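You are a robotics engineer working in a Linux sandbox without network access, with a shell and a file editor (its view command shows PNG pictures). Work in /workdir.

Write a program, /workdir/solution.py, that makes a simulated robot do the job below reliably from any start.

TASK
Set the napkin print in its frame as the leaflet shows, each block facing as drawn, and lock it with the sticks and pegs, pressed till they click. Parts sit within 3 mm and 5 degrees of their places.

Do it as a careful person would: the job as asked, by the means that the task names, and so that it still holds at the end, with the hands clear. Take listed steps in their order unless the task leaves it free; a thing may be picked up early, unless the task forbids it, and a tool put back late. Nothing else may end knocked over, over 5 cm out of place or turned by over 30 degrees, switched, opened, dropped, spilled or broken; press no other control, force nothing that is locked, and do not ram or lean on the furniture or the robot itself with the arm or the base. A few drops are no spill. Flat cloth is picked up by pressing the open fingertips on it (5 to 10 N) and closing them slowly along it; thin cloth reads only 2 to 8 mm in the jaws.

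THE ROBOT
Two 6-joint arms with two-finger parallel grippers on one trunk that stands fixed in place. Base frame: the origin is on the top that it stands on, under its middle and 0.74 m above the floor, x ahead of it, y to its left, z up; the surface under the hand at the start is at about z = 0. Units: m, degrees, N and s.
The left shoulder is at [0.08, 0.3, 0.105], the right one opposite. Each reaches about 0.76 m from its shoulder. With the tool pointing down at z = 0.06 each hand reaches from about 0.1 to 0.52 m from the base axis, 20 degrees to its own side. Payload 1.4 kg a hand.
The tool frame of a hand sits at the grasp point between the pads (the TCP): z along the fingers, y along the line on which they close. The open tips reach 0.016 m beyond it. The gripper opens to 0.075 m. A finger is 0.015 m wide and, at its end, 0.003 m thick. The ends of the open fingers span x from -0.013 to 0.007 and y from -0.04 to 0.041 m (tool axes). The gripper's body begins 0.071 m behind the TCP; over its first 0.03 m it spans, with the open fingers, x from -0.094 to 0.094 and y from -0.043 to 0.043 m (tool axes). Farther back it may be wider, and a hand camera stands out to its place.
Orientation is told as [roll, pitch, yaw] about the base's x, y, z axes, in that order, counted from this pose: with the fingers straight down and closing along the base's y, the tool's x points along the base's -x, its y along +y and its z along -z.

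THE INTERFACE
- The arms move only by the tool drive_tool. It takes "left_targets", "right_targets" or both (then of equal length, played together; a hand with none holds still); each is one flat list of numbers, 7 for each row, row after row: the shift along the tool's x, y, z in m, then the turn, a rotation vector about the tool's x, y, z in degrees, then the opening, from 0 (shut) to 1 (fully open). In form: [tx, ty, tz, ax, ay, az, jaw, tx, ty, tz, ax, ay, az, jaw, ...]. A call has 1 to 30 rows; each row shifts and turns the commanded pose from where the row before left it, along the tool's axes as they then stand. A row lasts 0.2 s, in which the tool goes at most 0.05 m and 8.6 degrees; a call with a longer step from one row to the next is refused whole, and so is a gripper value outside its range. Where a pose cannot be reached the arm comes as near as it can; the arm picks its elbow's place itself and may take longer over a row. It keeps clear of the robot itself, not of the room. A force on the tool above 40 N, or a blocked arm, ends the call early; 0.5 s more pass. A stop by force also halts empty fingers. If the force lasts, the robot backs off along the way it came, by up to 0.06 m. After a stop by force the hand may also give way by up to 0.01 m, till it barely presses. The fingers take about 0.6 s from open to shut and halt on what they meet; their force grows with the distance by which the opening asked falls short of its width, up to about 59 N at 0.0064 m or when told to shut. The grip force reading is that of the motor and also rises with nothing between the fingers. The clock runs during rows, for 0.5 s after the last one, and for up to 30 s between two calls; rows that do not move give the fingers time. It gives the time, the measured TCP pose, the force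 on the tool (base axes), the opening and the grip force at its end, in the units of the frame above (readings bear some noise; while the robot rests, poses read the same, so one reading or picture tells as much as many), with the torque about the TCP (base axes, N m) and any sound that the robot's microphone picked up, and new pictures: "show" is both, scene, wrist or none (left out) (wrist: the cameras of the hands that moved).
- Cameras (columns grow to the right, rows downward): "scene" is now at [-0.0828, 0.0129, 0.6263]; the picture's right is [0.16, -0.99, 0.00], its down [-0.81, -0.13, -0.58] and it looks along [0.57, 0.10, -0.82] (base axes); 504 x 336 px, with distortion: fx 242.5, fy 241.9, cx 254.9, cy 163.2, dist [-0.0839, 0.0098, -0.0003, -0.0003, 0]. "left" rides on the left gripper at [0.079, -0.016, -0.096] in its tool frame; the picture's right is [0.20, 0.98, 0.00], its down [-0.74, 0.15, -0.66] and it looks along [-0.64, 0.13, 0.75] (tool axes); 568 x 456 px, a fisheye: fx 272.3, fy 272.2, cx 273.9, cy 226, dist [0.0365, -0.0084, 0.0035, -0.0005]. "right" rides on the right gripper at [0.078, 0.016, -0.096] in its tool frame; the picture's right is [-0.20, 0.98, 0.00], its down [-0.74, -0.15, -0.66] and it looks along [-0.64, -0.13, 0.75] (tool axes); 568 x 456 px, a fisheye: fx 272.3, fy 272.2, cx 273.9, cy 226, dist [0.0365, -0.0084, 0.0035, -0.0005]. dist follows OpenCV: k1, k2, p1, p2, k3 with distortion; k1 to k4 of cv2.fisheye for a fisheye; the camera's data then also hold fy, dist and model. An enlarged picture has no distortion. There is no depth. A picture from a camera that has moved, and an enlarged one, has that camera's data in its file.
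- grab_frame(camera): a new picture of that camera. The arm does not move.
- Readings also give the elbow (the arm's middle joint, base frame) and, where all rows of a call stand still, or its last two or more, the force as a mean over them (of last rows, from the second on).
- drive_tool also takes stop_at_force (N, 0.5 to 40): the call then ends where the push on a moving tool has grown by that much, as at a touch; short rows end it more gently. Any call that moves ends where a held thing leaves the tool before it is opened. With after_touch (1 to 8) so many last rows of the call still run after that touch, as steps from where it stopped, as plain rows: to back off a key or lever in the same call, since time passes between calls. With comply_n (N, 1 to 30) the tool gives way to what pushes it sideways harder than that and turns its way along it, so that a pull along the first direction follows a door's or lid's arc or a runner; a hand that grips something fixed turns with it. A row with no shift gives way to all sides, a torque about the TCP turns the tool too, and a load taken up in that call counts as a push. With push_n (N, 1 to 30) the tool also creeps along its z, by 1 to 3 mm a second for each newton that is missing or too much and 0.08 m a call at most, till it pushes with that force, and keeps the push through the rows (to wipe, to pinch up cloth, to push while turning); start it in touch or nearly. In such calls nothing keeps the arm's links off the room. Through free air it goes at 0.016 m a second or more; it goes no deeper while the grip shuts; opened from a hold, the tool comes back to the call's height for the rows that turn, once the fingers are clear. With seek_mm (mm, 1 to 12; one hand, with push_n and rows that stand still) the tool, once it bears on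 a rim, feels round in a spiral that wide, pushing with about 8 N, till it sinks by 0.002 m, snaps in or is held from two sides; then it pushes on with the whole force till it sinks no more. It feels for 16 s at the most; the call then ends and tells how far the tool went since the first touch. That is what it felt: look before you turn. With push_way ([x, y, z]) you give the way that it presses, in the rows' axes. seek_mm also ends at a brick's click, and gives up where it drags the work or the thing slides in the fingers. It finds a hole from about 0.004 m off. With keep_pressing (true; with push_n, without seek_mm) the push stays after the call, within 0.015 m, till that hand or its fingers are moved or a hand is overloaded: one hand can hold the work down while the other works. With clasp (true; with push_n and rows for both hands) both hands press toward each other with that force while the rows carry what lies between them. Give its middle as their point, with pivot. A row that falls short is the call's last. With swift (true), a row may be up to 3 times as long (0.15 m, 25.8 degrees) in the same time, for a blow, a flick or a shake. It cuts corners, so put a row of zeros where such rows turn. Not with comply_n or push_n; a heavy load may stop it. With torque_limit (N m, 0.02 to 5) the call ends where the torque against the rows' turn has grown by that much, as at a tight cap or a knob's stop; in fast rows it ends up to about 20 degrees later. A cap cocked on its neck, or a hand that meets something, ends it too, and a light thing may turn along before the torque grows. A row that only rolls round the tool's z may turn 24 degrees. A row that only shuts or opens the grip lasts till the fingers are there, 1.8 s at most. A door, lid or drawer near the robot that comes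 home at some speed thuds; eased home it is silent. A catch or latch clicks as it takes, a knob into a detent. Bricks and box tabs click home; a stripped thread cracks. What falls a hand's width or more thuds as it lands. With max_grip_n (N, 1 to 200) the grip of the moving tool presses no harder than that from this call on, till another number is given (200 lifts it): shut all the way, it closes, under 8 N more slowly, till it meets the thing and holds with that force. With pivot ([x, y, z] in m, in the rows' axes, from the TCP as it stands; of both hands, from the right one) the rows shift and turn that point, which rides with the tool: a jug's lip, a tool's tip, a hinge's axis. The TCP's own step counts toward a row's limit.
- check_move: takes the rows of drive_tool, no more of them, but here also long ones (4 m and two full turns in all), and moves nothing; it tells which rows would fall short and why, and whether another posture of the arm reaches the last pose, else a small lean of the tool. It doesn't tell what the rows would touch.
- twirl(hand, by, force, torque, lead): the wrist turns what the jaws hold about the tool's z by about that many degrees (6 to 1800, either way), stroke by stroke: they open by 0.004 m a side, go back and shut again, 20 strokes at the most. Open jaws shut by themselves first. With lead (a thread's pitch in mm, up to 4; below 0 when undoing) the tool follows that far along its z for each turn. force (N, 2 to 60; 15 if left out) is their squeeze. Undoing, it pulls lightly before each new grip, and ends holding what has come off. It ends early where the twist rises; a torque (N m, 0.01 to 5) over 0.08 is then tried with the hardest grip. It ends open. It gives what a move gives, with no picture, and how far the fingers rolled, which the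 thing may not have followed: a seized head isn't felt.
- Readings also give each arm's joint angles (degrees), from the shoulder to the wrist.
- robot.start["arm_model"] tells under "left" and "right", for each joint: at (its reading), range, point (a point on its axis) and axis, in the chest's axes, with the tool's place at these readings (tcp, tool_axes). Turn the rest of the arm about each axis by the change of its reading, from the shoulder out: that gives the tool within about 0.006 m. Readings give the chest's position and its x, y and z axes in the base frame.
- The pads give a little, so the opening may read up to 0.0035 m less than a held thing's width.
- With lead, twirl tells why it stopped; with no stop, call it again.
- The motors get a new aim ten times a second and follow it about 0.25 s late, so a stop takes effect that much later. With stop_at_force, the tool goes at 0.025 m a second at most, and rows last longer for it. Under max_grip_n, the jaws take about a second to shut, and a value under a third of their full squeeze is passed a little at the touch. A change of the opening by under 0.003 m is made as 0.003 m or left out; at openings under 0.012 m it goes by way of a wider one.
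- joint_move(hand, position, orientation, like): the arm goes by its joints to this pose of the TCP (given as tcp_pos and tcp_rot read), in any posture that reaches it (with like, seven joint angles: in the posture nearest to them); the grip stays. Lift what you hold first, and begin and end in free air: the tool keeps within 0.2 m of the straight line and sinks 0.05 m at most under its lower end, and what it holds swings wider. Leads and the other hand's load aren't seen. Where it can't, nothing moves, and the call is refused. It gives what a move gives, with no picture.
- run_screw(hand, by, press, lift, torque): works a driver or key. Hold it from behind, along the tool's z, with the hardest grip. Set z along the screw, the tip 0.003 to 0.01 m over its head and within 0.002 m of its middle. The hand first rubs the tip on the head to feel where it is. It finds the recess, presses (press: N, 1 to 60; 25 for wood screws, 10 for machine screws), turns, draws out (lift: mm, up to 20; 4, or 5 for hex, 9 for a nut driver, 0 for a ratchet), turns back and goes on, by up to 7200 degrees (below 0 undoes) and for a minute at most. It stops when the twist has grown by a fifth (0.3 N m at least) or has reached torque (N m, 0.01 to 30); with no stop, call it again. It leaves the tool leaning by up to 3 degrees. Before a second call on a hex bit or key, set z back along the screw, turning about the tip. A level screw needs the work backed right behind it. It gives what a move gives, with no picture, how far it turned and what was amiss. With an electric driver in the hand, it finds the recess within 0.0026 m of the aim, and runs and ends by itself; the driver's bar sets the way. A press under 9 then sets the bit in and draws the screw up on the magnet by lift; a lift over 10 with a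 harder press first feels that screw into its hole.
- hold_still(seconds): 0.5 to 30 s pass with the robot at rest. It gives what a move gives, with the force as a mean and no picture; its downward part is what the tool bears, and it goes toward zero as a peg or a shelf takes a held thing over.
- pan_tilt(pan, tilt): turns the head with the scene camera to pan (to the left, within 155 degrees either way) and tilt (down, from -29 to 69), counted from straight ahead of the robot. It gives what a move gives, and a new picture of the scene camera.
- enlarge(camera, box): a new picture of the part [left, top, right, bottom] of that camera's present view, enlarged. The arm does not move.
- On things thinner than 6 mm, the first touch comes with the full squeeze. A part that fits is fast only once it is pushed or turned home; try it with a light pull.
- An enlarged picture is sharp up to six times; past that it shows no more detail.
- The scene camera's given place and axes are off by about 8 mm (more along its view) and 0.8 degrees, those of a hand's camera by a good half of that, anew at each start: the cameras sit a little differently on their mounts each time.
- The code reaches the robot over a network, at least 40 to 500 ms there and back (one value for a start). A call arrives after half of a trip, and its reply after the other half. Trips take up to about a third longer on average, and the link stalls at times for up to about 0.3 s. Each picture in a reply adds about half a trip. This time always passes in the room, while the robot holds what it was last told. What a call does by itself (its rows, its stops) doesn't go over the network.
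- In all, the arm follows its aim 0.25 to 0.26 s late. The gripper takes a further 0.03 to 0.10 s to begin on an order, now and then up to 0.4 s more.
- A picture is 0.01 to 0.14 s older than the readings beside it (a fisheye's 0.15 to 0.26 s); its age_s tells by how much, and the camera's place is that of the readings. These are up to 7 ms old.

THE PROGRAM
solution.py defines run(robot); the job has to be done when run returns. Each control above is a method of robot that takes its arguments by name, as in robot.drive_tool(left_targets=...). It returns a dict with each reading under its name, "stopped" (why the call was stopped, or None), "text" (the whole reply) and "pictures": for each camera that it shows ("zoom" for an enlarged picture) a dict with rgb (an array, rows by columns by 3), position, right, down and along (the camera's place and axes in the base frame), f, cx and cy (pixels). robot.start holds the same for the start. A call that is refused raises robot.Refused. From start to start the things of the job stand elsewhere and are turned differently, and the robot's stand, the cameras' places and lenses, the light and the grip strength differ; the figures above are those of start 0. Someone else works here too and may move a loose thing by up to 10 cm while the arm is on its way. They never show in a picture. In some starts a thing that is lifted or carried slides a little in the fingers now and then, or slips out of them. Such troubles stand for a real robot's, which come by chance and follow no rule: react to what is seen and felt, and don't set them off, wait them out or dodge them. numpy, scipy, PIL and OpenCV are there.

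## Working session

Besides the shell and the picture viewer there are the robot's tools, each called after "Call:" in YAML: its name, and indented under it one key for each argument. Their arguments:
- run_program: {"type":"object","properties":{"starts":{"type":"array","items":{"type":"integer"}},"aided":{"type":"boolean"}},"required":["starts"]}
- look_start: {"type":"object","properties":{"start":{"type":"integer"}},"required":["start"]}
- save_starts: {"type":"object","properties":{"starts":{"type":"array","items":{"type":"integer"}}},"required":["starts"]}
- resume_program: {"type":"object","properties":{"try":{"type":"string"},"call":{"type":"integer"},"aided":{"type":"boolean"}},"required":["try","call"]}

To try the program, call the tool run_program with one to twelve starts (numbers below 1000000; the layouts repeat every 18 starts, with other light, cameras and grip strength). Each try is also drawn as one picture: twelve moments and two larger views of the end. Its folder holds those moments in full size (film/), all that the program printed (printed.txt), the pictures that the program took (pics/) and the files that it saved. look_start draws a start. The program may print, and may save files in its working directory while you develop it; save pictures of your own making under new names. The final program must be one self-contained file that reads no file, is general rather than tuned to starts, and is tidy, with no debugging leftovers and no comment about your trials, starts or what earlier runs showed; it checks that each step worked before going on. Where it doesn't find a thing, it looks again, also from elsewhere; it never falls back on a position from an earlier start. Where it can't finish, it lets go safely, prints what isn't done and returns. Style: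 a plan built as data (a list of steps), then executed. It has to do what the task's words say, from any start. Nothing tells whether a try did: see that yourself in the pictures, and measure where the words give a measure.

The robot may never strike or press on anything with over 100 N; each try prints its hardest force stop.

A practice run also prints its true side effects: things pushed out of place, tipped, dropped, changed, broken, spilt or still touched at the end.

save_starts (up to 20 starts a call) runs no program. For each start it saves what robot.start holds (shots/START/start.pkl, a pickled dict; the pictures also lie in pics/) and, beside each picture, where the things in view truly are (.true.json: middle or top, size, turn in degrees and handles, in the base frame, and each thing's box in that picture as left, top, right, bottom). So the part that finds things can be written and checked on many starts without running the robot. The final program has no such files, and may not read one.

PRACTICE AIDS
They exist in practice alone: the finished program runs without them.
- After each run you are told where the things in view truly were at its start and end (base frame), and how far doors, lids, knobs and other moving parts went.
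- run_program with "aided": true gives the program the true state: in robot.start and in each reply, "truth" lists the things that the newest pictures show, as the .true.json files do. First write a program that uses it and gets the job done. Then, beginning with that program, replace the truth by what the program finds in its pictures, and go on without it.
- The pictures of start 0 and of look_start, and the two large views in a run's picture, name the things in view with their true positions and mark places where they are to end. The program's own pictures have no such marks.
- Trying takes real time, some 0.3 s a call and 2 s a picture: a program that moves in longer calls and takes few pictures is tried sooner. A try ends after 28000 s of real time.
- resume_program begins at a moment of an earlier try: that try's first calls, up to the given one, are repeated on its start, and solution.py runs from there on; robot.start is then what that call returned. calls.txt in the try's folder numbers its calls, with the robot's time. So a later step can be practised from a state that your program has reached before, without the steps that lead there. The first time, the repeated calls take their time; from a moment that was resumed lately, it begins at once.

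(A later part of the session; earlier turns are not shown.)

```bash
cd /workdir; cat dev/k_geom.py dev/k_kin.py dev/k_hand.py
```

```text
import collections
import contextlib
import copy
import functools
import itertools
import math
from dataclasses import dataclass, field

import cv2
import numpy as np
from scipy.spatial import ConvexHull
from scipy.spatial.transform import Rotation

# Lengths are in millimetres and angles in degrees; poses are 4 x 4 matrices.
X, Y, Z = np.eye(3)
DOWN = np.diag([-1.0, 1.0, -1.0])


def unit(v):
    v = np.asarray(v, float)
    return v / (np.linalg.norm(v, axis=-1, keepdims=True) + 1e-12)


def turn(vector):
    vector = np.asarray(vector, float)
    return Rotation.from_rotvec(vector.reshape(-1, 3), degrees=True).as_matrix().reshape(*vector.shape, 3)


def turn_of(matrix):
    return Rotation.from_matrix(matrix[..., :3, :3]).as_rotvec(degrees=True)


def pose(at=(0, 0, 0), axes=None):
    result = np.eye(4)
    result[:3, 3] = at
    if axes is not None:
        result[:3, :3] = axes[:3, :3]
    return result


def inv(T):
    return np.linalg.inv(T)


def carry(T, points):
    """Points moved by a pose, or by each of a stack of poses."""
    shift = T[:3, 3] if T.ndim == 2 else T[..., None, :3, 3]
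    return np.asarray(points, float) @ np.swapaxes(T[..., :3, :3], -1, -2) + shift


def shifted(T, by):
    return pose(T[:3, 3] + by, T)


def turned(T, vector, about=None):
    about = T[:3, 3] if about is None else about
    R = turn(vector)
    return pose(about + R @ (T[:3, 3] - about), R @ T[:3, :3])


def angle(a, b):
    return math.degrees(math.acos(np.clip(unit(a) @ unit(b), -1, 1)))


def swing(a, b):
    """The least turn that takes direction a to direction b."""
    return unit(np.cross(a, b)) * angle(a, b)


def nearest_axis(v):
    index = np.abs(v).argmax()
    return np.eye(3)[index] * np.sign(v[index])


def nearest_like(T, reference):
    """The axes that lie along those of `reference` and are nearest to those of T."""
    return reference[:3, :3] @ np.round(reference[:3, :3].T @ T[:3, :3])


def apart(A, B):
    return np.linalg.norm(A[:3, 3] - B[:3, 3]), np.linalg.norm(turn_of(A[:3, :3] @ B[:3, :3].T))


def wrap(degrees):
    return (degrees + 180) % 360 - 180


def heading(v):
    return math.degrees(math.atan2(v[1], v[0]))


def between(A, B, millimetres, degrees):
    """Poses on the straight way from A to B, in steps no longer than given."""
    distance, rotation = apart(A, B)
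    count = max(1, math.ceil(max(distance / millimetres, rotation / degrees)))
    shift, vector = B[:3, 3] - A[:3, 3], turn_of(B[:3, :3] @ A[:3, :3].T)
    return [pose(A[:3, 3] + shift * share, turn(vector * share) @ A[:3, :3]) for share in np.arange(1, count + 1) / count]


class Linkage:
    """Kinematics of one arm: a turning base, three hinges in a plane and a two-axis wrist."""

    MASSES = np.array([0, 1.3, 1.0, 0.45, 0, 0.7])

    def __init__(self, model, chest):
        self.used = used = [i for i, (low, high) in enumerate(model["range"]) if high > low]
        self.at = np.array(model["at"])[used]
        self.low, self.high = np.array(model["range"], float)[used].T
        self.points = (np.array(model["point"])[used] + chest) * 1000
        self.axes = unit(np.array(model["axis"])[used])
        axes = Rotation.from_matrix(np.array(model["tool_axes"]).T).as_matrix()
        self.tool = pose((np.array(model["tcp"]) + chest) * 1000, axes)
        self.base = self.points[0] * [1, 1, 0]
        lines = np.column_stack([self.axes[4], -self.axes[5]])
        along = np.linalg.lstsq(lines, self.points[5] - self.points[4], rcond=None)[0]
        wrist = self.points[4] + along[0] * self.axes[4]
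        self.wrist = carry(inv(self.tool), wrist)
        self.plane = heading(np.cross(self.axes[1], Z))
        flat = turn(-self.plane * Z)
        joints = (np.vstack([self.points[1:4], wrist]) - self.base) @ flat.T
        joints = joints[:, 0] + 1j * joints[:, 2]
        self.shoulder, self.links = joints[0], np.diff(joints)
        self.wrist_at = self._wrist_angles(flat @ axes)
        self.signs = np.sign([self.axes[0] @ Z, self.axes[4] @ X, self.axes[5] @ Z])
        self.middles = (self.points + np.vstack([self.points[1:], self.tool[:3, 3]])) / 2

    @staticmethod
    def _wrist_angles(R):
        R = R @ DOWN
        return np.degrees(np.stack([np.arctan2(R[..., 0, 2], R[..., 2, 2]), -np.arcsin(np.clip(R[..., 1, 2], -1, 1)),
                                    np.arctan2(R[..., 1, 0], R[..., 1, 1])], -1))

    def frames(self, joints):
        """How each link has moved from the model's posture."""
        result, T = [], np.eye(4)
        for point, R in zip(self.points, turn(self.axes * (joints - self.at)[:, None])):
            T = T @ pose(point - R @ point, R)
            result.append(T)
        return np.array(result)

    def forward(self, joints):
        return self.frames(joints)[-1] @ self.tool

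    def hinges(self, joints):
        """A point on each joint's axis, and the axis."""
        frames = self.frames(joints)
        return carry(frames, self.points[:, None])[:, 0], (frames[:, :3, :3] @ self.axes[..., None])[..., 0]

    def loads(self, joints):
        """The torque that the arm's weight puts on each joint, in N m."""
        points, axes = self.hinges(joints)
        middles = carry(self.frames(joints), self.middles[:, None])[:, 0]
        levers = np.einsum("jik,jk->ji", middles - points[:, None], np.cross(axes, Z))
        return np.triu(levers) @ self.MASSES / 100

    def inverse(self, T):
        """The joint angles for a tool pose or a stack of them; not a number out of reach."""
        wrist = T[..., :3, :3] @ self.wrist + T[..., :3, 3] - self.base
        plane = np.degrees(np.arctan2(wrist[..., 1], wrist[..., 0]))
        angles = self._wrist_angles(turn(-plane[..., None] * Z) @ T[..., :3, :3]) - self.wrist_at
        pitch, lean, roll = np.moveaxis(angles, -1, 0)
        end = np.hypot(wrist[..., 0], wrist[..., 1]) + 1j * wrist[..., 2] - self.links[2] * np.exp(-1j * np.radians(pitch))
        span = end - self.shoulder
        upper, fore = np.abs(self.links[:2])
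        cosine = (abs(span) ** 2 + upper ** 2 - fore ** 2) / (2 * upper * abs(span))
        first = upper * np.exp(1j * (np.angle(span) + np.arccos(np.clip(cosine, -1, 1))))
        a, b = -np.degrees(np.angle([first / self.links[0], (span - first) / self.links[1]]))
        change = [self.signs[0] * (plane - self.plane), a, b - a, pitch - b, self.signs[1] * lean, self.signs[2] * roll]
        return np.where(np.abs(cosine)[..., None] < 1, wrap(self.at + np.stack(change, -1)), np.nan)

    def margin(self, joints):
        """How far the nearest joint is from its limit."""
        return np.nan_to_num(np.minimum(joints - self.low, self.high - joints).min(-1), nan=-90.0)


class Trouble(Exception):
    """A step did not go as planned."""


class Defeat(Exception):
    """The job cannot be finished."""


# A finger's cross sections from its tip back: z, the x of its slanted edge, and its inner and outer y.
FINGER = ((17, -6, 0, 2.8), (-11, -31, 1, 7.7), (-45, -68, 2, 22), (-71, -94, 2, 8))
FINGER_FRONT, TIP, WIDE_OPEN = 6.5, 17.0, 75.0
HAND_BODY = [box((-94, -43, -150), (6, 43, -71)), box((-100, -56, -230), (12, 56, -150)), box((6, -40, -130), (95, 40, -82))]
BODY_CORNERS = np.vstack([solid.corners for solid in HAND_BODY])


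@functools.cache
def finger_solids(opening):
    return [Solid([(x, side * (opening / 2 + y), z) for z, back, *ys in pair for x in (back, FINGER_FRONT) for y in ys])
            for side in (1, -1) for pair in zip(FINGER, FINGER[1:])]


@functools.cache
def gripper_points(opening):
    """Points all over the gripper, to test it for room."""
    points = []
    for z in (TIP, 13, 8, 3, -3, -11, -20, -32, -45, -58):
        back, *ys = (np.interp(-z, [-row[0] for row in FINGER], [row[i] for row in FINGER]) for i in (1, 2, 3))
        xs = np.linspace(back, FINGER_FRONT, min(6, math.ceil((FINGER_FRONT - back) / 6) + 1))
        points += [(x, side * (opening / 2 + y), z) for x in xs for y in ys for side in (1, -1)]
    for solid in HAND_BODY:
        grid = np.linspace(solid.corners.min(0), solid.corners.max(0), 4).T
        points += [p for p in itertools.product(*grid) if solid.distance(np.array(p)) > -1]
    return np.array(points)


def finger_outline(opening):
    rows = []
    for out in (Y, -Y):
        def line(start, end, side, facing, weight, count):
            a, b = (np.array([x, out[1] * (opening / 2 + y), z]) for x, y, z in (start, end))
            rows.append(edge(a, b, side, facing, BRIGHTER, weight, np.linalg.norm(b - a) / count))

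        line((6.5, -0.1, 14), (6.5, 2.1, -35), -out, [out], 1, 16)
        line((5.6, 3.2, 14), (5.6, 7.6, -10.8), out, [-out], 1, 8)
        line((5.6, 7.6, -10.8), (5.8, 21.8, -45), out, [-out], 1, 8)
        line((-8.3, -0.1, 14), (-34, 1.15, -14), -out, [-out], 1, 8)
        line((4.5, -0.1, 16), (-5.3, -0.1, 16), -out, [-out], 0.7, 8)
        line((5.9, 0.6, 16), (5.9, 2.2, 16), Z, (), 3, 3)
    return Shape(rows, finger_solids(opening)[:1])


class Calibration:
    """Where an arm's tool truly is for given joint readings, as a Kalman filter.

    The unknowns, six of each: the joints' offsets, their sag under load, their play, and the pose of the arm's base.
    """

    PLAY = np.array([0.25, 0.12, 0.12, 0.15, 0.2, 0.25])

    def __init__(self, linkage):
        self.linkage, self.state = linkage, np.zeros(24)
        self.cover = np.diag(np.concatenate([[3.0] * 6, [0.3] * 6, self.PLAY, [10.0, 10.0, 5.0], [1.0] * 3]) ** 2)

    def base(self):
        return nudged(pose(self.linkage.base), self.state[18:]) @ pose(-self.linkage.base)

    def true_joints(self, joints):
        offset, sag, play = self.state[:18].reshape(3, 6)
        return joints + offset + sag * self.linkage.loads(joints) + play

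    def tool(self, joints):
        return self.base() @ self.linkage.forward(self.true_joints(joints))

    def joints_for(self, T, near):
        """The readings that put the tool at T; they are exact for postures like `near`."""
        return self.linkage.inverse(inv(self.base()) @ T) - (self.true_joints(near) - near)

    def slopes(self, joints):
        points, axes = self.linkage.hinges(self.true_joints(joints))
        base, tip = self.base(), self.tool(joints)[:3, 3]
        points, axes = carry(base, np.vstack([points, [self.linkage.base] * 3])), np.vstack([axes @ base[:3, :3].T, X, Y, Z])
        turns = np.column_stack([np.radians(np.cross(axes, tip - points)), axes]).T
        own = turns[:, :6]
        return np.column_stack([own, own * self.linkage.loads(joints), own, np.eye(6)[:, :3], turns[:, 6:]])

    def moved(self, travel):
        kept = np.ones(24)
        kept[12:18] = np.exp(-np.abs(travel) / 3 - 0.05)
        self.state *= kept
        self.cover *= np.outer(kept, kept)
        self.cover[12:18, 12:18] += np.diag(self.PLAY ** 2 * (1 - kept[12:18] ** 2))

    def doubt(self, joints):
        """The covariance of the tool's pose as one picture would tell it."""
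        slopes = self.slopes(joints)
        return slopes @ self.cover @ slopes.T + inv(spread(0.15, 0.08))

    def learn(self, joints, seen, information):
        """Takes in the tool's pose as seen; `information` is what the picture added to `doubt`."""
        before = self.state.copy()
        for _ in range(3):
            slopes, doubt = self.slopes(joints), self.doubt(joints)
            gain = self.cover @ slopes.T @ inv(doubt)
            self.state = before + gain @ (difference(seen, self.tool(joints)) + slopes @ (self.state - before))
        self.cover -= gain @ (doubt - inv(inv(doubt) + information)) @ gain.T
        self.cover = (self.cover + self.cover.T) / 2


class Hand:
    """One arm with its gripper and camera. It is told true poses, and corrects for its errors and its friction."""

    STICTION = np.array([0.17, 0.33, 0.28, 0.25, 0.2, 0.25])
    TREMOR = np.outer([0.8, -0.68, 0.56, -0.44, 0.32, -0.2, 0.1, 0], [0.55, 1, 1, 1, 0.7, 0.8])
    STIFFNESS = np.array([1.4, 1.4, 1.4, 0.18, 0.18, 0.18])

    def __init__(self, robot, side):
        self.robot, self.side = robot, side
        self.linkage = Linkage(robot.start["arm_model"][side], np.array(robot.start["chest position"]))
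        self.calibration = Calibration(self.linkage)
        self.joints, self.heard = self.linkage.at, ""
        self.note(robot.start)
        self.mount = inv(self.linkage.forward(self.joints)) @ View(robot.start["pictures"][side]).pose
        self.jaw, self.held, self.grip, self.taken_at = WIDE_OPEN, None, None, None
        self.shunned = []
        self.forget_aim()

    def note(self, reply):
        axes = Rotation.from_euler("xyz", reply[f"{self.side}_tcp_rot"], degrees=True).as_matrix() @ DOWN
        joints = self.linkage.inverse(pose(np.array(reply[f"{self.side}_tcp_pos"]) * 1000, axes))
        if np.isnan(joints).any():
            joints = np.array(reply[f"{self.side}_joint angles"])[self.linkage.used]
        self.calibration.moved(joints - self.joints)
        self.joints, self.width = joints, reply[f"{self.side}_width"] * 1000
        self.force = np.array(reply.get(f"{self.side}_mean force", reply[f"{self.side}_force"]))
        self.reply = reply
        self.heard += str(reply.get("heard", ""))

    def forget_aim(self):
        self.wanted, self.lead = self.joints, np.zeros(6)
        self.aim = self.linkage.forward(self.joints)

    @property
    def tool(self):
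        return self.calibration.tool(self.joints)

    @property
    def goal(self):
        """Where the tool was last told to be."""
        return self.calibration.tool(self.wanted)

    def height_over(self, T):
        """How far the held part is above a pose."""
        return (self.tool @ self.grip - T)[2, 3]

    def posture(self, T):
        """The joint readings for a pose; the tool points farther outward where the reach asks for it."""
        outward = np.cross(unit((T[:3, 3] - self.linkage.base) * [1, 1, 0]), Z)
        for lean in range(90):
            leaning = turned(T, lean * outward)
            joints = self.calibration.joints_for(leaning, self.joints)
            if joints[3] < self.linkage.high[3] - 2:
                joints = self.calibration.joints_for(leaning, joints)
                return np.clip(joints, self.linkage.low + 1.5, self.linkage.high - 1.5)
        raise Trouble("a pose is out of reach")

    def targets(self, postures):
        poses = [self.aim, *map(self.linkage.forward, postures)]
        steps = [inv(A) @ B for A, B in zip(poses, poses[1:])]
        return {f"{self.side}_targets": [float(v) for T in steps for v in (*T[:3, 3] / 1000, *turn_of(T), self.jaw / WIDE_OPEN)]}

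    def shun(self, T, cost):
        """Makes the planning avoid postures like the one for T."""
        self.shunned.append((self.posture(T), cost))

    def gets_to(self, T):
        """Asks the robot whether the arm can work at a pose without meeting its body; if not, the pose is shunned."""
        inward = unit((self.linkage.base - T[:3, 3]) * [1, 1, 0])
        postures = [self.posture(P) for P in (shifted(T, 45 * Z), T @ pose(-50 * Z), shifted(T, 8 * inward))]
        stops = [self.wanted, self.tucked(self.wanted), self.tucked(postures[0]), *postures]
        way = [joints for a, b in zip(stops, stops[1:]) for joints in np.linspace(a, b, 5)[1:]]
        with contextlib.suppress(self.robot.Refused):
            if "robot's body" in self.robot.check_move(**self.targets(way))["text"]:
                self.shun(T, np.inf)
                return False
        return True

    def play(self, postures, tremble=False, **options):
        """Moves through postures, one a row.

        Each aim leads its posture by the joints' friction. A fading tremor at the end shakes that friction out.
        """
        aims = []
        for joints in postures:
            self.lead = np.clip(self.lead + 4 * (joints - self.wanted), -self.STICTION, self.STICTION)
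            self.wanted = joints
            aims.append(joints + self.lead)
        if tremble:
            aims += list(self.wanted + self.TREMOR)
        for first in range(0, len(aims), 30):
            batch = aims[first:first + 30]
            self.note(self.robot.drive_tool(**self.targets(batch), **options))
            self.aim = self.linkage.forward(batch[-1])
            if self.reply["stopped"]:
                self.forget_aim()
                raise Trouble(f"the {self.side} arm was stopped: {self.reply['stopped']}")
        if tremble:
            self.forget_aim()

    def swing_to(self, start, end, millimetres=30.0):
        """Postures on the way from one to another by the joints."""
        poses = [self.linkage.forward(start + (end - start) * share) for share in np.linspace(0, 1, 9)]
        distance, rotation = np.max([apart(A, B) for A, B in zip(poses, poses[1:])], 0) * 8
        count = max(1, math.ceil(max(distance / millimetres, rotation / 6.5)))
        return list(np.linspace(start, end, count + 1)[1:])

    def way(self, start, end, millimetres):
        """Postures on the straight line from one pose to another."""
        postures = [self.posture(start)]
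        for T in between(start, end, 0.95 * millimetres, 6):
            postures += self.swing_to(postures[-1], self.posture(T), millimetres)
        return postures[1:]

    def tucked(self, joints):
        """A posture with the same heading and roll in which the arm is drawn in and the hand is high."""
        home = self.posture(pose(self.linkage.base + (190, 0, 130), DOWN))
        return np.array([joints[0], *home[1:5], joints[5]])

    def move(self, *poses, step=12.0, **options):
        poses = [self.goal, *poses]
        self.play([joints for A, B in zip(poses, poses[1:]) for joints in self.way(A, B, step)], **options)

    def settle(self, T, within=0.8, step=8.0):
        """Brings the tool to T in free air, by what the joints read."""
        target = self.calibration.tool(self.posture(T))
        for _ in range(3):
            self.move(T, step=step, tremble=True)
            if max(apart(self.tool, target)) < within:
                return
        if apart(self.tool, target)[0] > 3:
            raise Trouble(f"something is in the way of the {self.side} hand")

    def bear(self, force, posture=None):
        """Presses with a force at the fingertips: the joints' aims go as far beyond a posture as their softness asks."""
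        posture = self.wanted if posture is None else posture
        points, axes = self.linkage.hinges(posture)
        levers = carry(self.linkage.forward(posture), TIP * Z) - points
        aim = posture + np.cross(axes, levers) @ force / 1000 / self.STIFFNESS
        self.play(self.swing_to(self.wanted, aim, 4) + [aim] * 3)

    def open(self, millimetres, **options):
        self.jaw = float(np.clip(millimetres, 0, WIDE_OPEN))
        self.play([self.wanted], **options)

    def picture(self, box=None):
        if box is None:
            return View(self.robot.grab_frame(camera=self.side)["pictures"][self.side])
        return View(self.robot.enlarge(camera=self.side, box=[round(v) for v in box])["pictures"]["zoom"])

    def fingers(self):
        return [solid.moved(self.tool) for solid in finger_solids(round(self.width))]
```

```bash
cd /workdir; cat dev/k_job.py
```

```text
class Arms:
    """Gets the two arms about, one at a time, and looks with them and with the head."""

    OVERHEAD = 55.0

    def __init__(self, robot):
        self.robot, self.world, self.busy, self.scene = robot, None, None, None
        self.hands = [Hand(robot, "left"), Hand(robot, "right")]

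    def outline(self, hand):
        points = gripper_points(round(hand.jaw if hand.held is None else hand.width))
        return points if hand.held is None else np.vstack([points, carry(hand.grip, hand.held.shape.skin[::3])])

    def raised(self, hand, T, height):
        return shifted(T, max(0, height - carry(T, self.outline(hand))[:, 2].min()) * Z)

    def claim(self, hand, *poses):
        """Gets the other arm out of a hand's way, and tells whether that hand can then work at the given poses."""
        if self.busy is not hand:
            self.park()
        return all(map(hand.gets_to, poses))

    def travel(self, hand, T, tremble=False):
        self.claim(hand)
        self.busy = hand
        self.fly(hand, T, tremble)

    def fly(self, hand, T, tremble=False):
        """Up, over everything that lies about, and down again."""
        obstacles, ways = self.world.obstacles(but=hand.held), []
        for tucked, height in itertools.product((False, True), (self.OVERHEAD, self.OVERHEAD + 30)):
            up = hand.way(hand.goal, self.raised(hand, hand.goal, height), 14)
            over = self.raised(hand, T, height)
            down = [hand.posture(over)] + hand.way(over, T, 14)
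            stops = [up[-1], *[hand.tucked(end) for end in (up[-1], down[0]) if tucked], down[0]]
            across = [joints for a, b in zip(stops, stops[1:]) for joints in hand.swing_to(a, b)]
            tools = np.array([hand.calibration.tool(joints) for joints in across])
            ways.append((clearance(carry(tools, self.outline(hand)), obstacles).min(), up + across + down))
            if ways[-1][0] > 10:
                break
        hand.play(max(ways, key=lambda way: way[0])[1], tremble)

    @staticmethod
    def parking(hand):
        outward = turn(math.copysign(100, hand.linkage.base[1]) * Z)
        return pose(hand.linkage.base + outward @ (320, 0, 130), outward @ DOWN)

    def park(self):
        if self.busy:
            self.fly(self.busy, self.parking(self.busy))
        self.busy = None

    def clear_view(self):
        """Parks both arms before anything is known of the room: they are drawn in first, and only then swung out."""
        for hand in self.hands:
            parked = hand.posture(self.parking(hand))
            stops = [hand.wanted, hand.tucked(hand.wanted), hand.tucked(parked), parked]
            hand.play([joints for a, b in zip(stops, stops[1:]) for joints in hand.swing_to(a, b)])

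    def choose(self, tools, costs, opening, room, purpose):
        """Of some tool poses, the cheapest that a hand can reach with so much room around it; and that hand."""
        tools = np.array(tools)
        free = room_for(tools, [opening] * len(tools), self.world.obstacles()) > room
        while True:
            totals = [np.where(free, costs + reach_cost(hand, tools), np.inf) + 0.4 * (hand is not self.busy) for hand in self.hands]
            which, best = np.unravel_index(np.argmin(totals), np.shape(totals))
            if not np.isfinite(totals[which][best]):
                raise Trouble(f"no hand can get there to {purpose}")
            if self.claim(self.hands[which], tools[best]):
                return self.hands[which], tools[best]

    def overview(self, pan):
        """One sharp view of the table, joined from enlarged pictures of the scene camera."""
        whole = self.scene = View(self.robot.pan_tilt(pan=pan, tilt=58)["pictures"]["scene"])
        tile = np.array([128, 85])
        table = whole.pixels(carry(inv(whole.pose), [(x, y, 0) for x in (50, 590) for y in (-620, 0, 620)]))
        low, high = np.maximum(table.min(0), 6), np.minimum(table.max(0), whole.size - 6)
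        starts = [np.linspace(a, b - size, math.ceil((b - a - 6) / (size - 6))).round() for a, b, size in zip(low, high, tile)]
        boxes = [[int(v) for v in (*corner, *(corner + tile))] for corner in itertools.product(*starts)]
        return mosaic([self.robot.enlarge(camera="scene", box=box)["pictures"]["zoom"] for box in boxes])

    def survey(self, pan=0):
        """Parks the arms and brings what is known of the table up to date."""
        self.park()
        for aside in (0, 15, -15):
            view = self.overview(pan + aside)
            if (seen := find_board(view)) is not None:
                break
        else:
            raise Trouble("the board with the frame is not to be seen")
        world = self.world = self.world or World(board_on_table(view.pose, seen))
        world.head = world.board @ inv(seen)
        glance = Glance(view, world.head)
        search = Search(glance)
        if world.leaflet is None:
            world.leaflet = find_leaflet(world, search)
        world.parts = [part for part in world.parts if world.still_there(glance, part)]
        find_parts(world, glance, search)

    def close_up(self, hand):
        """The scene camera's sharpest glance at the frame, with a hand in front of it."""
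        world = self.world
        expected = inv(world.head) @ world.frame
        middle = self.scene.pixels(carry(expected, -15 * X))
        view = View(self.robot.enlarge(camera="scene", box=[round(v) for v in (*middle - (42, 28), *middle + (42, 28))])["pictures"]["zoom"])
        glance = Glance(view, world.head, blinds=hand.fingers())
        found = fit(view, FRAME, expected, spread(2, 0.1), world.screens(glance, landmarks=False), (5, 3))
        glance.camera, glance.match = world.frame @ inv(found.pose), found.match
        return glance

    def calibrate(self, hand):
        """Learns where a hand's camera sits and how the arm errs, from its fingers and from views of the frame."""
        base, side, sightings = hand.linkage.base, np.sign(hand.linkage.base[1]), []
        for bearing, radius in ((-70, 190), (0, 200), (45, 260)):
            axes = turn(side * bearing * Z)
            self.travel(hand, pose(base + axes @ (radius, 0, 85), turn(-side * 30 * Z) @ axes @ DOWN))
            sightings.append(find_fingers(hand))
            if sightings[-1].match > 0.75:
                break
        hand.mount = max(sightings, key=lambda found: found.match).pose
        toward = self.world.frame[:3, 3] * [1, 1, 0] - base
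        axes, reach = turn(heading(toward) * Z), min(np.linalg.norm(toward), 380)
        views = (((-30, 0, 110), 0, 10, 0), ((0, 0, 80), 80, 0, 0), ((0, 0, 80), -80, 0, 0), ((-60, 0, 80), 0, 35, 0),
                 ((-20, 50, 85), 0, 0, 30), ((-20, -50, 85), 20, 0, -30))
        good = 0
        for at, yaw, pitch, roll in views * 2:
            self.travel(hand, pose(base + axes @ (at + reach * X), axes @ turn(yaw * Z) @ turn(-pitch * Y) @ turn(roll * X) @ DOWN))
            good += self.world.glance(hand).match > 0
            if good == len(views):
                return
        raise Trouble(f"the {hand.side} hand's camera does not find the frame")

    def prepare(self):
        self.clear_view()
        self.survey()
        for hand in self.hands:
            self.calibrate(hand)
        shifts = [hand.calibration.base() for hand in self.hands]
        self.world.robot = [solid.moved(T) for solid, T in zip(ROBOT_STAND, [np.mean(shifts, 0), *shifts])]

    def look_at(self, point, facing):
        """A hand camera's glance at a point, from as near to the direction `facing` as the arms allow."""
        ways = [turn(yaw * Z) @ turn(lean * Y) @ DOWN for yaw in range(0, 360, 20) for lean in (-30, -15, 0, 15, 30)]
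        tools = [pose(point, R) @ pose((back, 0, -75)) for R in ways for back in (0, 50)]
        squarely = unit(carry(np.array(tools), [self.hands[0].mount[:3, 3]])[:, 0] - point) @ facing
        hand, tool = self.choose(tools, np.where(squarely > 0.3, -4 * squarely, np.inf), WIDE_OPEN, 10, "look")
        hand.jaw = WIDE_OPEN
        self.travel(hand, tool)
        return self.world.glance(hand)

    def look_for(self, kind):
        """Searches the table anew, with the head and then with the hands, until a loose part of a kind turns up."""
        def found():
            return any(part.kind == kind and part.step is None for part in self.world.parts)

        for pan in (0, 20, -20):
            self.survey(pan)
            if found():
                return
        for y, x in itertools.product(range(-480, 481, 120), (150, 0, -170)):
            with contextlib.suppress(Trouble):
                glance = self.look_at(carry(self.world.board, (x, y, 20)), Z)
                find_parts(self.world, glance, Search(glance))
            if found():
                return
        raise Defeat(f"no {kind} is to be found")


class Job(Arms):
    """The skills, from carrying one part to setting the whole print."""

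    # Taking and leaving.

    def pick(self, part, hop):
        """Takes a part as planned; returns False if it turns out to lie otherwise than thought."""
        hand, planned = hop.hand, part.pose
        hand.jaw = WIDE_OPEN
        self.travel(hand, part.pose @ hop.grasp @ pose(-50 * Z))
        for opening, back in ((hop.width + 24, 22), (hop.width + Route.PICK_GAP, 0)):
            if self.world.examine(self.world.glance(hand), part) < SEEN:
                raise Trouble(f"the {part.kind} is not where it was")
            distance, rotation = apart(part.pose, planned)
            if distance > 6 or rotation > 8:
                return False
            hand.jaw = min(opening, WIDE_OPEN)
            hand.settle(part.pose @ hop.grasp @ pose(-back * Z))
        hand.open(0, max_grip_n=40)
        if not hop.width - 4.5 < hand.width < hop.width + 2:
            raise Trouble(f"the grip on the {part.kind} reads {hand.width:.1f} mm")
        expected = inv(hop.grasp)
        hand.held, hand.taken_at = part, part.pose
        hand.grip = pose((inv(hand.tool) @ part.pose)[:3, 3] * [1, 0, 1] + expected[1, 3] * Y, expected)
        return True

    def check_grip(self, hand):
        """Looks at the frame and at the part in the fingers, and corrects both the arm and the grip by that."""
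        glance, part = self.world.glance(hand), hand.held
        tool = glance.camera @ inv(hand.mount)

        def sighting(shift=0 * X, spin=0):
            start = tool @ turned(shifted(hand.grip, shift), spin * Y, TIP * Z)
            return self.world.locate(glance, part, start, (2.5, 0.4, 2.5), (0.8, 4, 0.8), axes=tool[:3, :3])

        found = sighting()
        if found.match < 0.68:
            slides = itertools.product((0 * X, 6 * X, -6 * X, 5 * Z, -5 * Z), (0, -10, 10))
            other = max((sighting(*slide) for slide in slides), key=lambda other: other.match)
            found = other if other.match > found.match + 0.12 else found
        if found.match < 0.45:
            raise Trouble(f"the {part.kind} has slipped")
        hand.grip, part.pose = inv(tool) @ found.pose, found.pose
        return found.match

    def let_go(self, hand, rest, gap, away):
        hand.held.pose, hand.held = rest, None
        hand.open(hand.width + 1 + Route.RELEASE_GAP)
        if gap > Route.RELEASE_GAP:
            hand.open(hand.width + gap - Route.RELEASE_GAP)
        hand.move(shifted(hand.goal, away), step=8)

    def put_down(self, hand, release, rest):
        part = hand.held
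        self.travel(hand, shifted(release, 20 * Z) @ inv(hand.grip))
        self.check_grip(hand)
        hand.settle(shifted(release, 1 * Z) @ inv(hand.grip))
        hand.move(shifted(release, -1.5 * Z) @ inv(hand.grip), step=2)
        self.let_go(hand, rest, 14, -45 * hand.goal[:3, 2])
        if self.world.examine(self.world.glance(hand), part) < SEEN:
            raise Trouble(f"the {part.kind} does not lie where it was put")

    def recover(self):
        """Puts back what is still held, frees the fingers, and looks over the table."""
        if hand := self.busy:
            hand.forget_aim()
            if hand.held and hand.width > 5:
                with contextlib.suppress(Trouble):
                    self.fly(hand, shifted(hand.taken_at, Z) @ inv(hand.grip))
                hand.held.pose = hand.tool @ hand.grip
            hand.held = None
            if hand.jaw == 0 and hand.width > 3:
                hand.open(hand.width + 6)
        if self.world:
            self.survey()

    # Setting parts in the frame.

    def packed(self, step):
        """A part's place as the parts already set allow it."""
        T, half = step.pose, np.abs(step.pose[:3, :3]) @ SHAPES[step.kind].half
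        for part in self.world.parts:
            if part.step not in (None, step) and part.kind != "peg":
                due, now = (carry(P, part.shape.corners) for P in (part.step.pose, inv(self.world.frame) @ part.pose))
                beyond = due.min(0) - step.pose[:3, 3] - half
                beside = np.abs(due.mean(0) - step.pose[:3, 3]) - half - np.ptp(due, axis=0) / 2
                for axis in (0, 1):
                    if abs(beyond[axis]) < 2 and beside[1 - axis] < 2:
                        T[axis, 3] = min(T[axis, 3], now[:, axis].min() - half[axis])
        return T

    def goals(self, step):
        """Where a part may be let go: at its place, or a finger's breadth short of it."""
        if step.kind == "peg":
            return [Drop(self.world.frame @ step.pose @ pose(axes=turn(yaw * Z))) for yaw in range(0, 360, 15)]
        place = self.packed(step)
        gaps = {"long stick": [(7, 0), (9, 0)], "short stick": [(0, 8.5), (0, 10)]}.get(step.kind, [(0, 0), (8, 0), (0, 8)])
        return [Drop(self.world.frame @ shifted(place, (-x, -y, 0)) @ pose(axes=R), None, (x + y) / 10)
                for x, y in gaps for R in step.likenesses()]

    def lower_block(self, step, hand, release):
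        """Lowers a block or a stick a little clear of its neighbours and slides it up to them."""
        frame = self.world.frame
        free = np.abs((inv(frame) @ release)[:2, 3] - self.packed(step)[:2, 3]) < 4
        slide = frame[:3, :2] @ free
        entry = shifted(release, -3.5 * slide)
        self.come_down(hand, entry, 27, 2)
        path = [shifted(entry, 1.2 * Z), shifted(release, 1.2 * Z + 2.5 * slide), shifted(release, -1.5 * Z + slide)]
        hand.move(*[T @ inv(hand.grip) for T in path], step=2)

    def lower_long_stick(self, step, hand, release):
        """The stick just fits between the walls: one end goes in first, up to its wall, and then the other."""
        for way in (self.world.frame[:3, 1], -self.world.frame[:3, 1]):
            entry = turned(shifted(release, 11 * (Z - way)), 7 * np.cross(Z, way))
            self.come_down(hand, entry, 27, 3)
            path = [shifted(entry, 2 * Z + 19 * way), shifted(release, 8 * way + Z), shifted(release, 5 * way - 2 * Z), shifted(release, -2 * Z)]
            hand.move(*[T @ inv(hand.grip) for T in path], step=2)
            if hand.height_over(release) < 2.2:
                return
        raise Trouble(f"the {step.name} does not go down between the walls")

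    def sight_peg(self, hand, height_known=False):
        """Corrects the grip by the scene camera, since the hand's own camera tells the peg's distance only roughly."""
        part = hand.held
        part.pose = T = hand.tool @ hand.grip
        glance, sight = self.close_up(hand), unit((T - hand.tool @ hand.mount)[:3, 3])
        axes, doubt, starts = turn(swing(Z, sight)), (0.8, 0.8, 4), np.outer(range(-6, 7, 2), sight)
        if height_known:
            axes, doubt, starts = np.eye(3), (2, 2, 0.2), 1.5 * np.array([0 * X, X, -X, Y, -Y])
        found = max((self.world.locate(glance, part, shifted(T, start), doubt, 1.5, (5, 3), axes, T) for start in starts),
                    key=lambda other: other.match)
        if found.match > 0.42 and glance.match > 0.4:
            hand.grip = inv(hand.tool) @ found.pose
        return found.match

    def lower_peg(self, step, hand, release):
        """Touches the floor beside the hole, takes aim from there, and feels for the hole with the peg's pilot."""
        toward = self.world.frame[:3, :3] @ -nearest_axis((step.x, step.y, 0))
        along = np.cross(Z, toward)

        def at(inward, aside, up):
            return shifted(release, inward * toward + aside * along + up * Z) @ inv(hand.grip)

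        self.travel(hand, at(-2.2, 0, 32), tremble=True)
        self.check_grip(hand)
        hand.settle(at(-2.2, 0, 24))
        self.sight_peg(hand)
        hand.settle(at(-2.2, 7, 13))
        hand.move(at(-2.2, 7, 0), step=2)
        floor = hand.height_over(release)
        if not 2 < floor < 12:
            raise Trouble(f"the {step.name} does not touch the floor where it should")
        hand.grip = inv(hand.tool) @ shifted(hand.tool @ hand.grip, (PILOT - floor) * Z)
        self.sight_peg(hand, height_known=True)
        hand.heard = ""
        for inward, aside in ((0, 0), (-0.5, 0), (-1, 2), (-1, -2), (-2.5, 0), (0.7, 1.5), (0.7, -1.5), (-1, 4), (-1, -4), (-3, 2.5), (-3, -2.5)):
            hand.settle(at(inward, aside, PILOT + 3))
            hand.move(at(inward, aside, 0), step=2, tremble=True)
            if hand.height_over(release) < PILOT - 1.4:
                hand.bear(-7 * Z, hand.posture(shifted(hand.tool, -Z)))
                deep = hand.height_over(release) < PILOT - 2.8
                hand.bear(0 * Z, hand.posture(hand.tool))
                if deep:
                    return
        hand.move(at(-2.5, 0, PILOT + 3), step=2)
        raise Trouble(f"the {step.name} does not find its hole")

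    def come_down(self, hand, entry, high, low):
        """Brings the held part down over a pose, correcting by a look at two heights."""
        self.travel(hand, shifted(entry, (high + 2) * Z) @ inv(hand.grip), tremble=True)
        self.check_grip(hand)
        hand.settle(shifted(entry, high * Z) @ inv(hand.grip))
        hand.settle(shifted(entry, low * Z) @ inv(hand.grip))
        self.check_grip(hand)

    def set_in(self, step, hand, release):
        part = hand.held
        {"peg": self.lower_peg, "long stick": self.lower_long_stick}.get(step.kind, self.lower_block)(step, hand, release)
        rest = shifted(release, 3 * Z) if step.kind == "peg" else self.world.rested(part.kind, hand.tool @ hand.grip)
        self.let_go(hand, rest, Route.RELEASE_GAP, 30 * Z)
        part.pushes = 0
        if step.kind == "peg" and "snap" in hand.heard:
            part.step, part.locked = step, True
        else:
            self.check_place(hand, part, step)

    def check_place(self, hand, part, step):
        part.step = None
        if self.world.examine(self.world.glance(hand), part) < SEEN or not self.belongs(part, step):
            raise Trouble(f"the {step.name} is not in its place")
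        part.step = step

    def misfit(self, part, step):
        """How far a part is from a step's place: x, y, z and the angle."""
        now, due = inv(self.world.frame) @ part.pose, step.pose
        rotation = min(apart(now, due @ pose(axes=R))[1] for R in step.likenesses())
        return np.append(now[:3, 3] - due[:3, 3], angle(now[:3, 2], Z) if step.kind == "peg" else rotation)

    def belongs(self, part, step):
        """Whether a part stands so near a step's place that pushing or pressing will bring it home."""
        x, y, z, rotation = self.misfit(part, step)
        if step.kind == "peg":
            return math.hypot(x, y) < 7 and z < 6.5 and rotation < 22
        return -14 < x < 3 and -14 < y < 3 and z < 2.5 and rotation < 18

    def push(self, part, axis):
        """Pushes a part home along one of the frame's axes with the shut fingertips."""
        frame, way = self.world.frame, self.world.frame[:3, axis]
        across, place = np.cross(Z, way), frame @ part.step.pose
        rear, home = ((carry(T, part.shape.corners) @ way).min() for T in (part.pose, place))
        touch = part.pose[:3, 3] * [1, 1, 0] + (rear - 3 - part.pose[:3, 3] @ way) * way
        if part.kind == "long stick":
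            touch += HOLES[0, 1] * frame[:3, 1]
        tools, costs = [], []
        for height, side, roll, lean, gap in itertools.product((5, 11.5), (1, -1), (12, 22), range(-30, 31, 10), (3, 1.8)):
            axes = turn(-roll * across) @ turn(lean * way) @ np.column_stack([side * across, side * way, -Z])
            tip = touch + (BOARD_TOP + FLOOR + height + 6 * abs(math.sin(math.radians(lean)))) * Z
            tools.append(pose(tip - gap * way - TIP * axes[:, 2], axes))
            costs.append(height / 12 - gap / 10)
        part.pushes += 1
        hand, start = self.choose(tools, np.array(costs), 0, 1.2, f"push the {part.step.name}")
        hand.jaw = 0.0
        self.travel(hand, shifted(start, 24 * Z), tremble=True)
        self.world.glance(hand)
        hand.settle(start)
        end = shifted(start, (home - 3 - carry(start, TIP * Z) @ way) * way)
        hand.move(end, step=2)
        hand.bear((5 if "stick" in part.kind else 2) * way)
        hand.play(hand.swing_to(hand.wanted, hand.posture(shifted(hand.tool, -2 * way)), 6))
        hand.move(shifted(hand.goal, 30 * Z - 3 * way), step=8)
        part.pose = shifted(pose(part.pose[:3, 3], nearest_like(part.pose, place)), -self.misfit(part, part.step)[axis] * way)
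        self.check_place(hand, part, part.step)

    def press(self, part):
        """Presses a standing peg down with the shut fingertips, harder and harder, until it clicks."""
        home = self.world.frame @ part.step.pose
        top = carry(home, part.shape.half[2] * Z)
        ways = [turn(yaw * Z) @ turn(lean * Y) @ DOWN for yaw in range(0, 360, 15) for lean in (0, 7, 14)]
        hand, over = self.choose([pose(top + 9 * Z, R) @ pose(-TIP * Z) for R in ways], np.zeros(len(ways)), 0, 1, f"press the {part.step.name}")
        hand.jaw, hand.heard = 0.0, ""
        self.travel(hand, shifted(over, 18 * Z), tremble=True)
        self.world.glance(hand)
        hand.settle(over)
        hand.move(shifted(over, -9 * Z), step=2)
        seated = hand.wanted
        for force in (5, 9, 14, 19, 24, 29, 34):
            hand.bear(-force * Z, seated)
            part.locked = "snap" in hand.heard
            if part.locked:
                part.pose = home
                break
        hand.bear(0 * Z, seated)
        hand.move(shifted(hand.goal, 30 * Z), step=8)
        if not part.locked:
            hand.shun(over, 0.4)
            raise Trouble(f"the {part.step.name} does not click")

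    # Working through the plan.

    def fetch(self, step):
        """Carries a part for a step one leg of its way to the frame."""
        loose = [part for part in self.world.parts if part.kind == step.kind and part.step is None]
        for part in loose:
            if self.belongs(part, step):
                part.step = step
                return
        if not loose:
            return self.look_for(step.kind)
        goals = self.goals(step)
        hops = [(hop, part) for part in loose if (hop := Route(self.world, self.hands, part, goals).first_hop())]
        if not hops:
            raise Trouble(f"no hand can take the {step.kind}")
        hop, part = min(hops, key=lambda option: option[0].cost - 10 * self.world.in_frame(option[1].pose[:3, 3]))
        if not part.ink_known and part.looks < 4:
            part.looks += 1
            with contextlib.suppress(Trouble):
                return self.world.examine(self.look_at(part.pose[:3, 3], part.pose[:3, 2]), part)
        taking = part.pose @ hop.grasp
        try:
            if self.claim(hop.hand, taking, hop.release @ hop.grasp) and self.pick(part, hop):
                if hop.rest is None:
                    self.set_in(step, hop.hand, hop.release)
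                else:
                    self.put_down(hop.hand, hop.release, hop.rest)
        except Trouble:
            hop.hand.shun(taking, 0.4)
            raise

    def next_action(self, step):
        """What a step still needs, as a function to call; None once it is done."""
        part = self.world.part_for(step)
        if part is None:
            return lambda: self.fetch(step)
        if step.kind == "peg":
            return None if part.locked else lambda: self.press(part)
        later = PLAN[PLAN.index(step) + 1:]
        shut_in = [other for other in later if self.world.part_for(other) and (other.kind == "peg" or "stick" not in step.kind)]
        short = -self.misfit(part, step)[:2] * {"short stick": [0.3, 1], "long stick": [1, 0]}.get(step.kind, 1)
        if shut_in or part.pushes >= 3 or short.max() < (0.9 if "stick" in step.kind else 2.8):
            return None
        return lambda: self.push(part, short.argmax())

    def work(self, plan):
        troubles = collections.Counter()
        for _ in range(150):
            action = next(filter(None, map(self.next_action, plan)), None)
            if action is None:
                return
            try:
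                action()
            except (Trouble, self.robot.Refused) as trouble:
                print(f"Trying again: {trouble}.")
                troubles[str(trouble)] += 1
                if troubles.total() > 20 or troubles[str(trouble)] > 5:
                    break
                self.recover()
        raise Defeat("too many attempts have failed")
```

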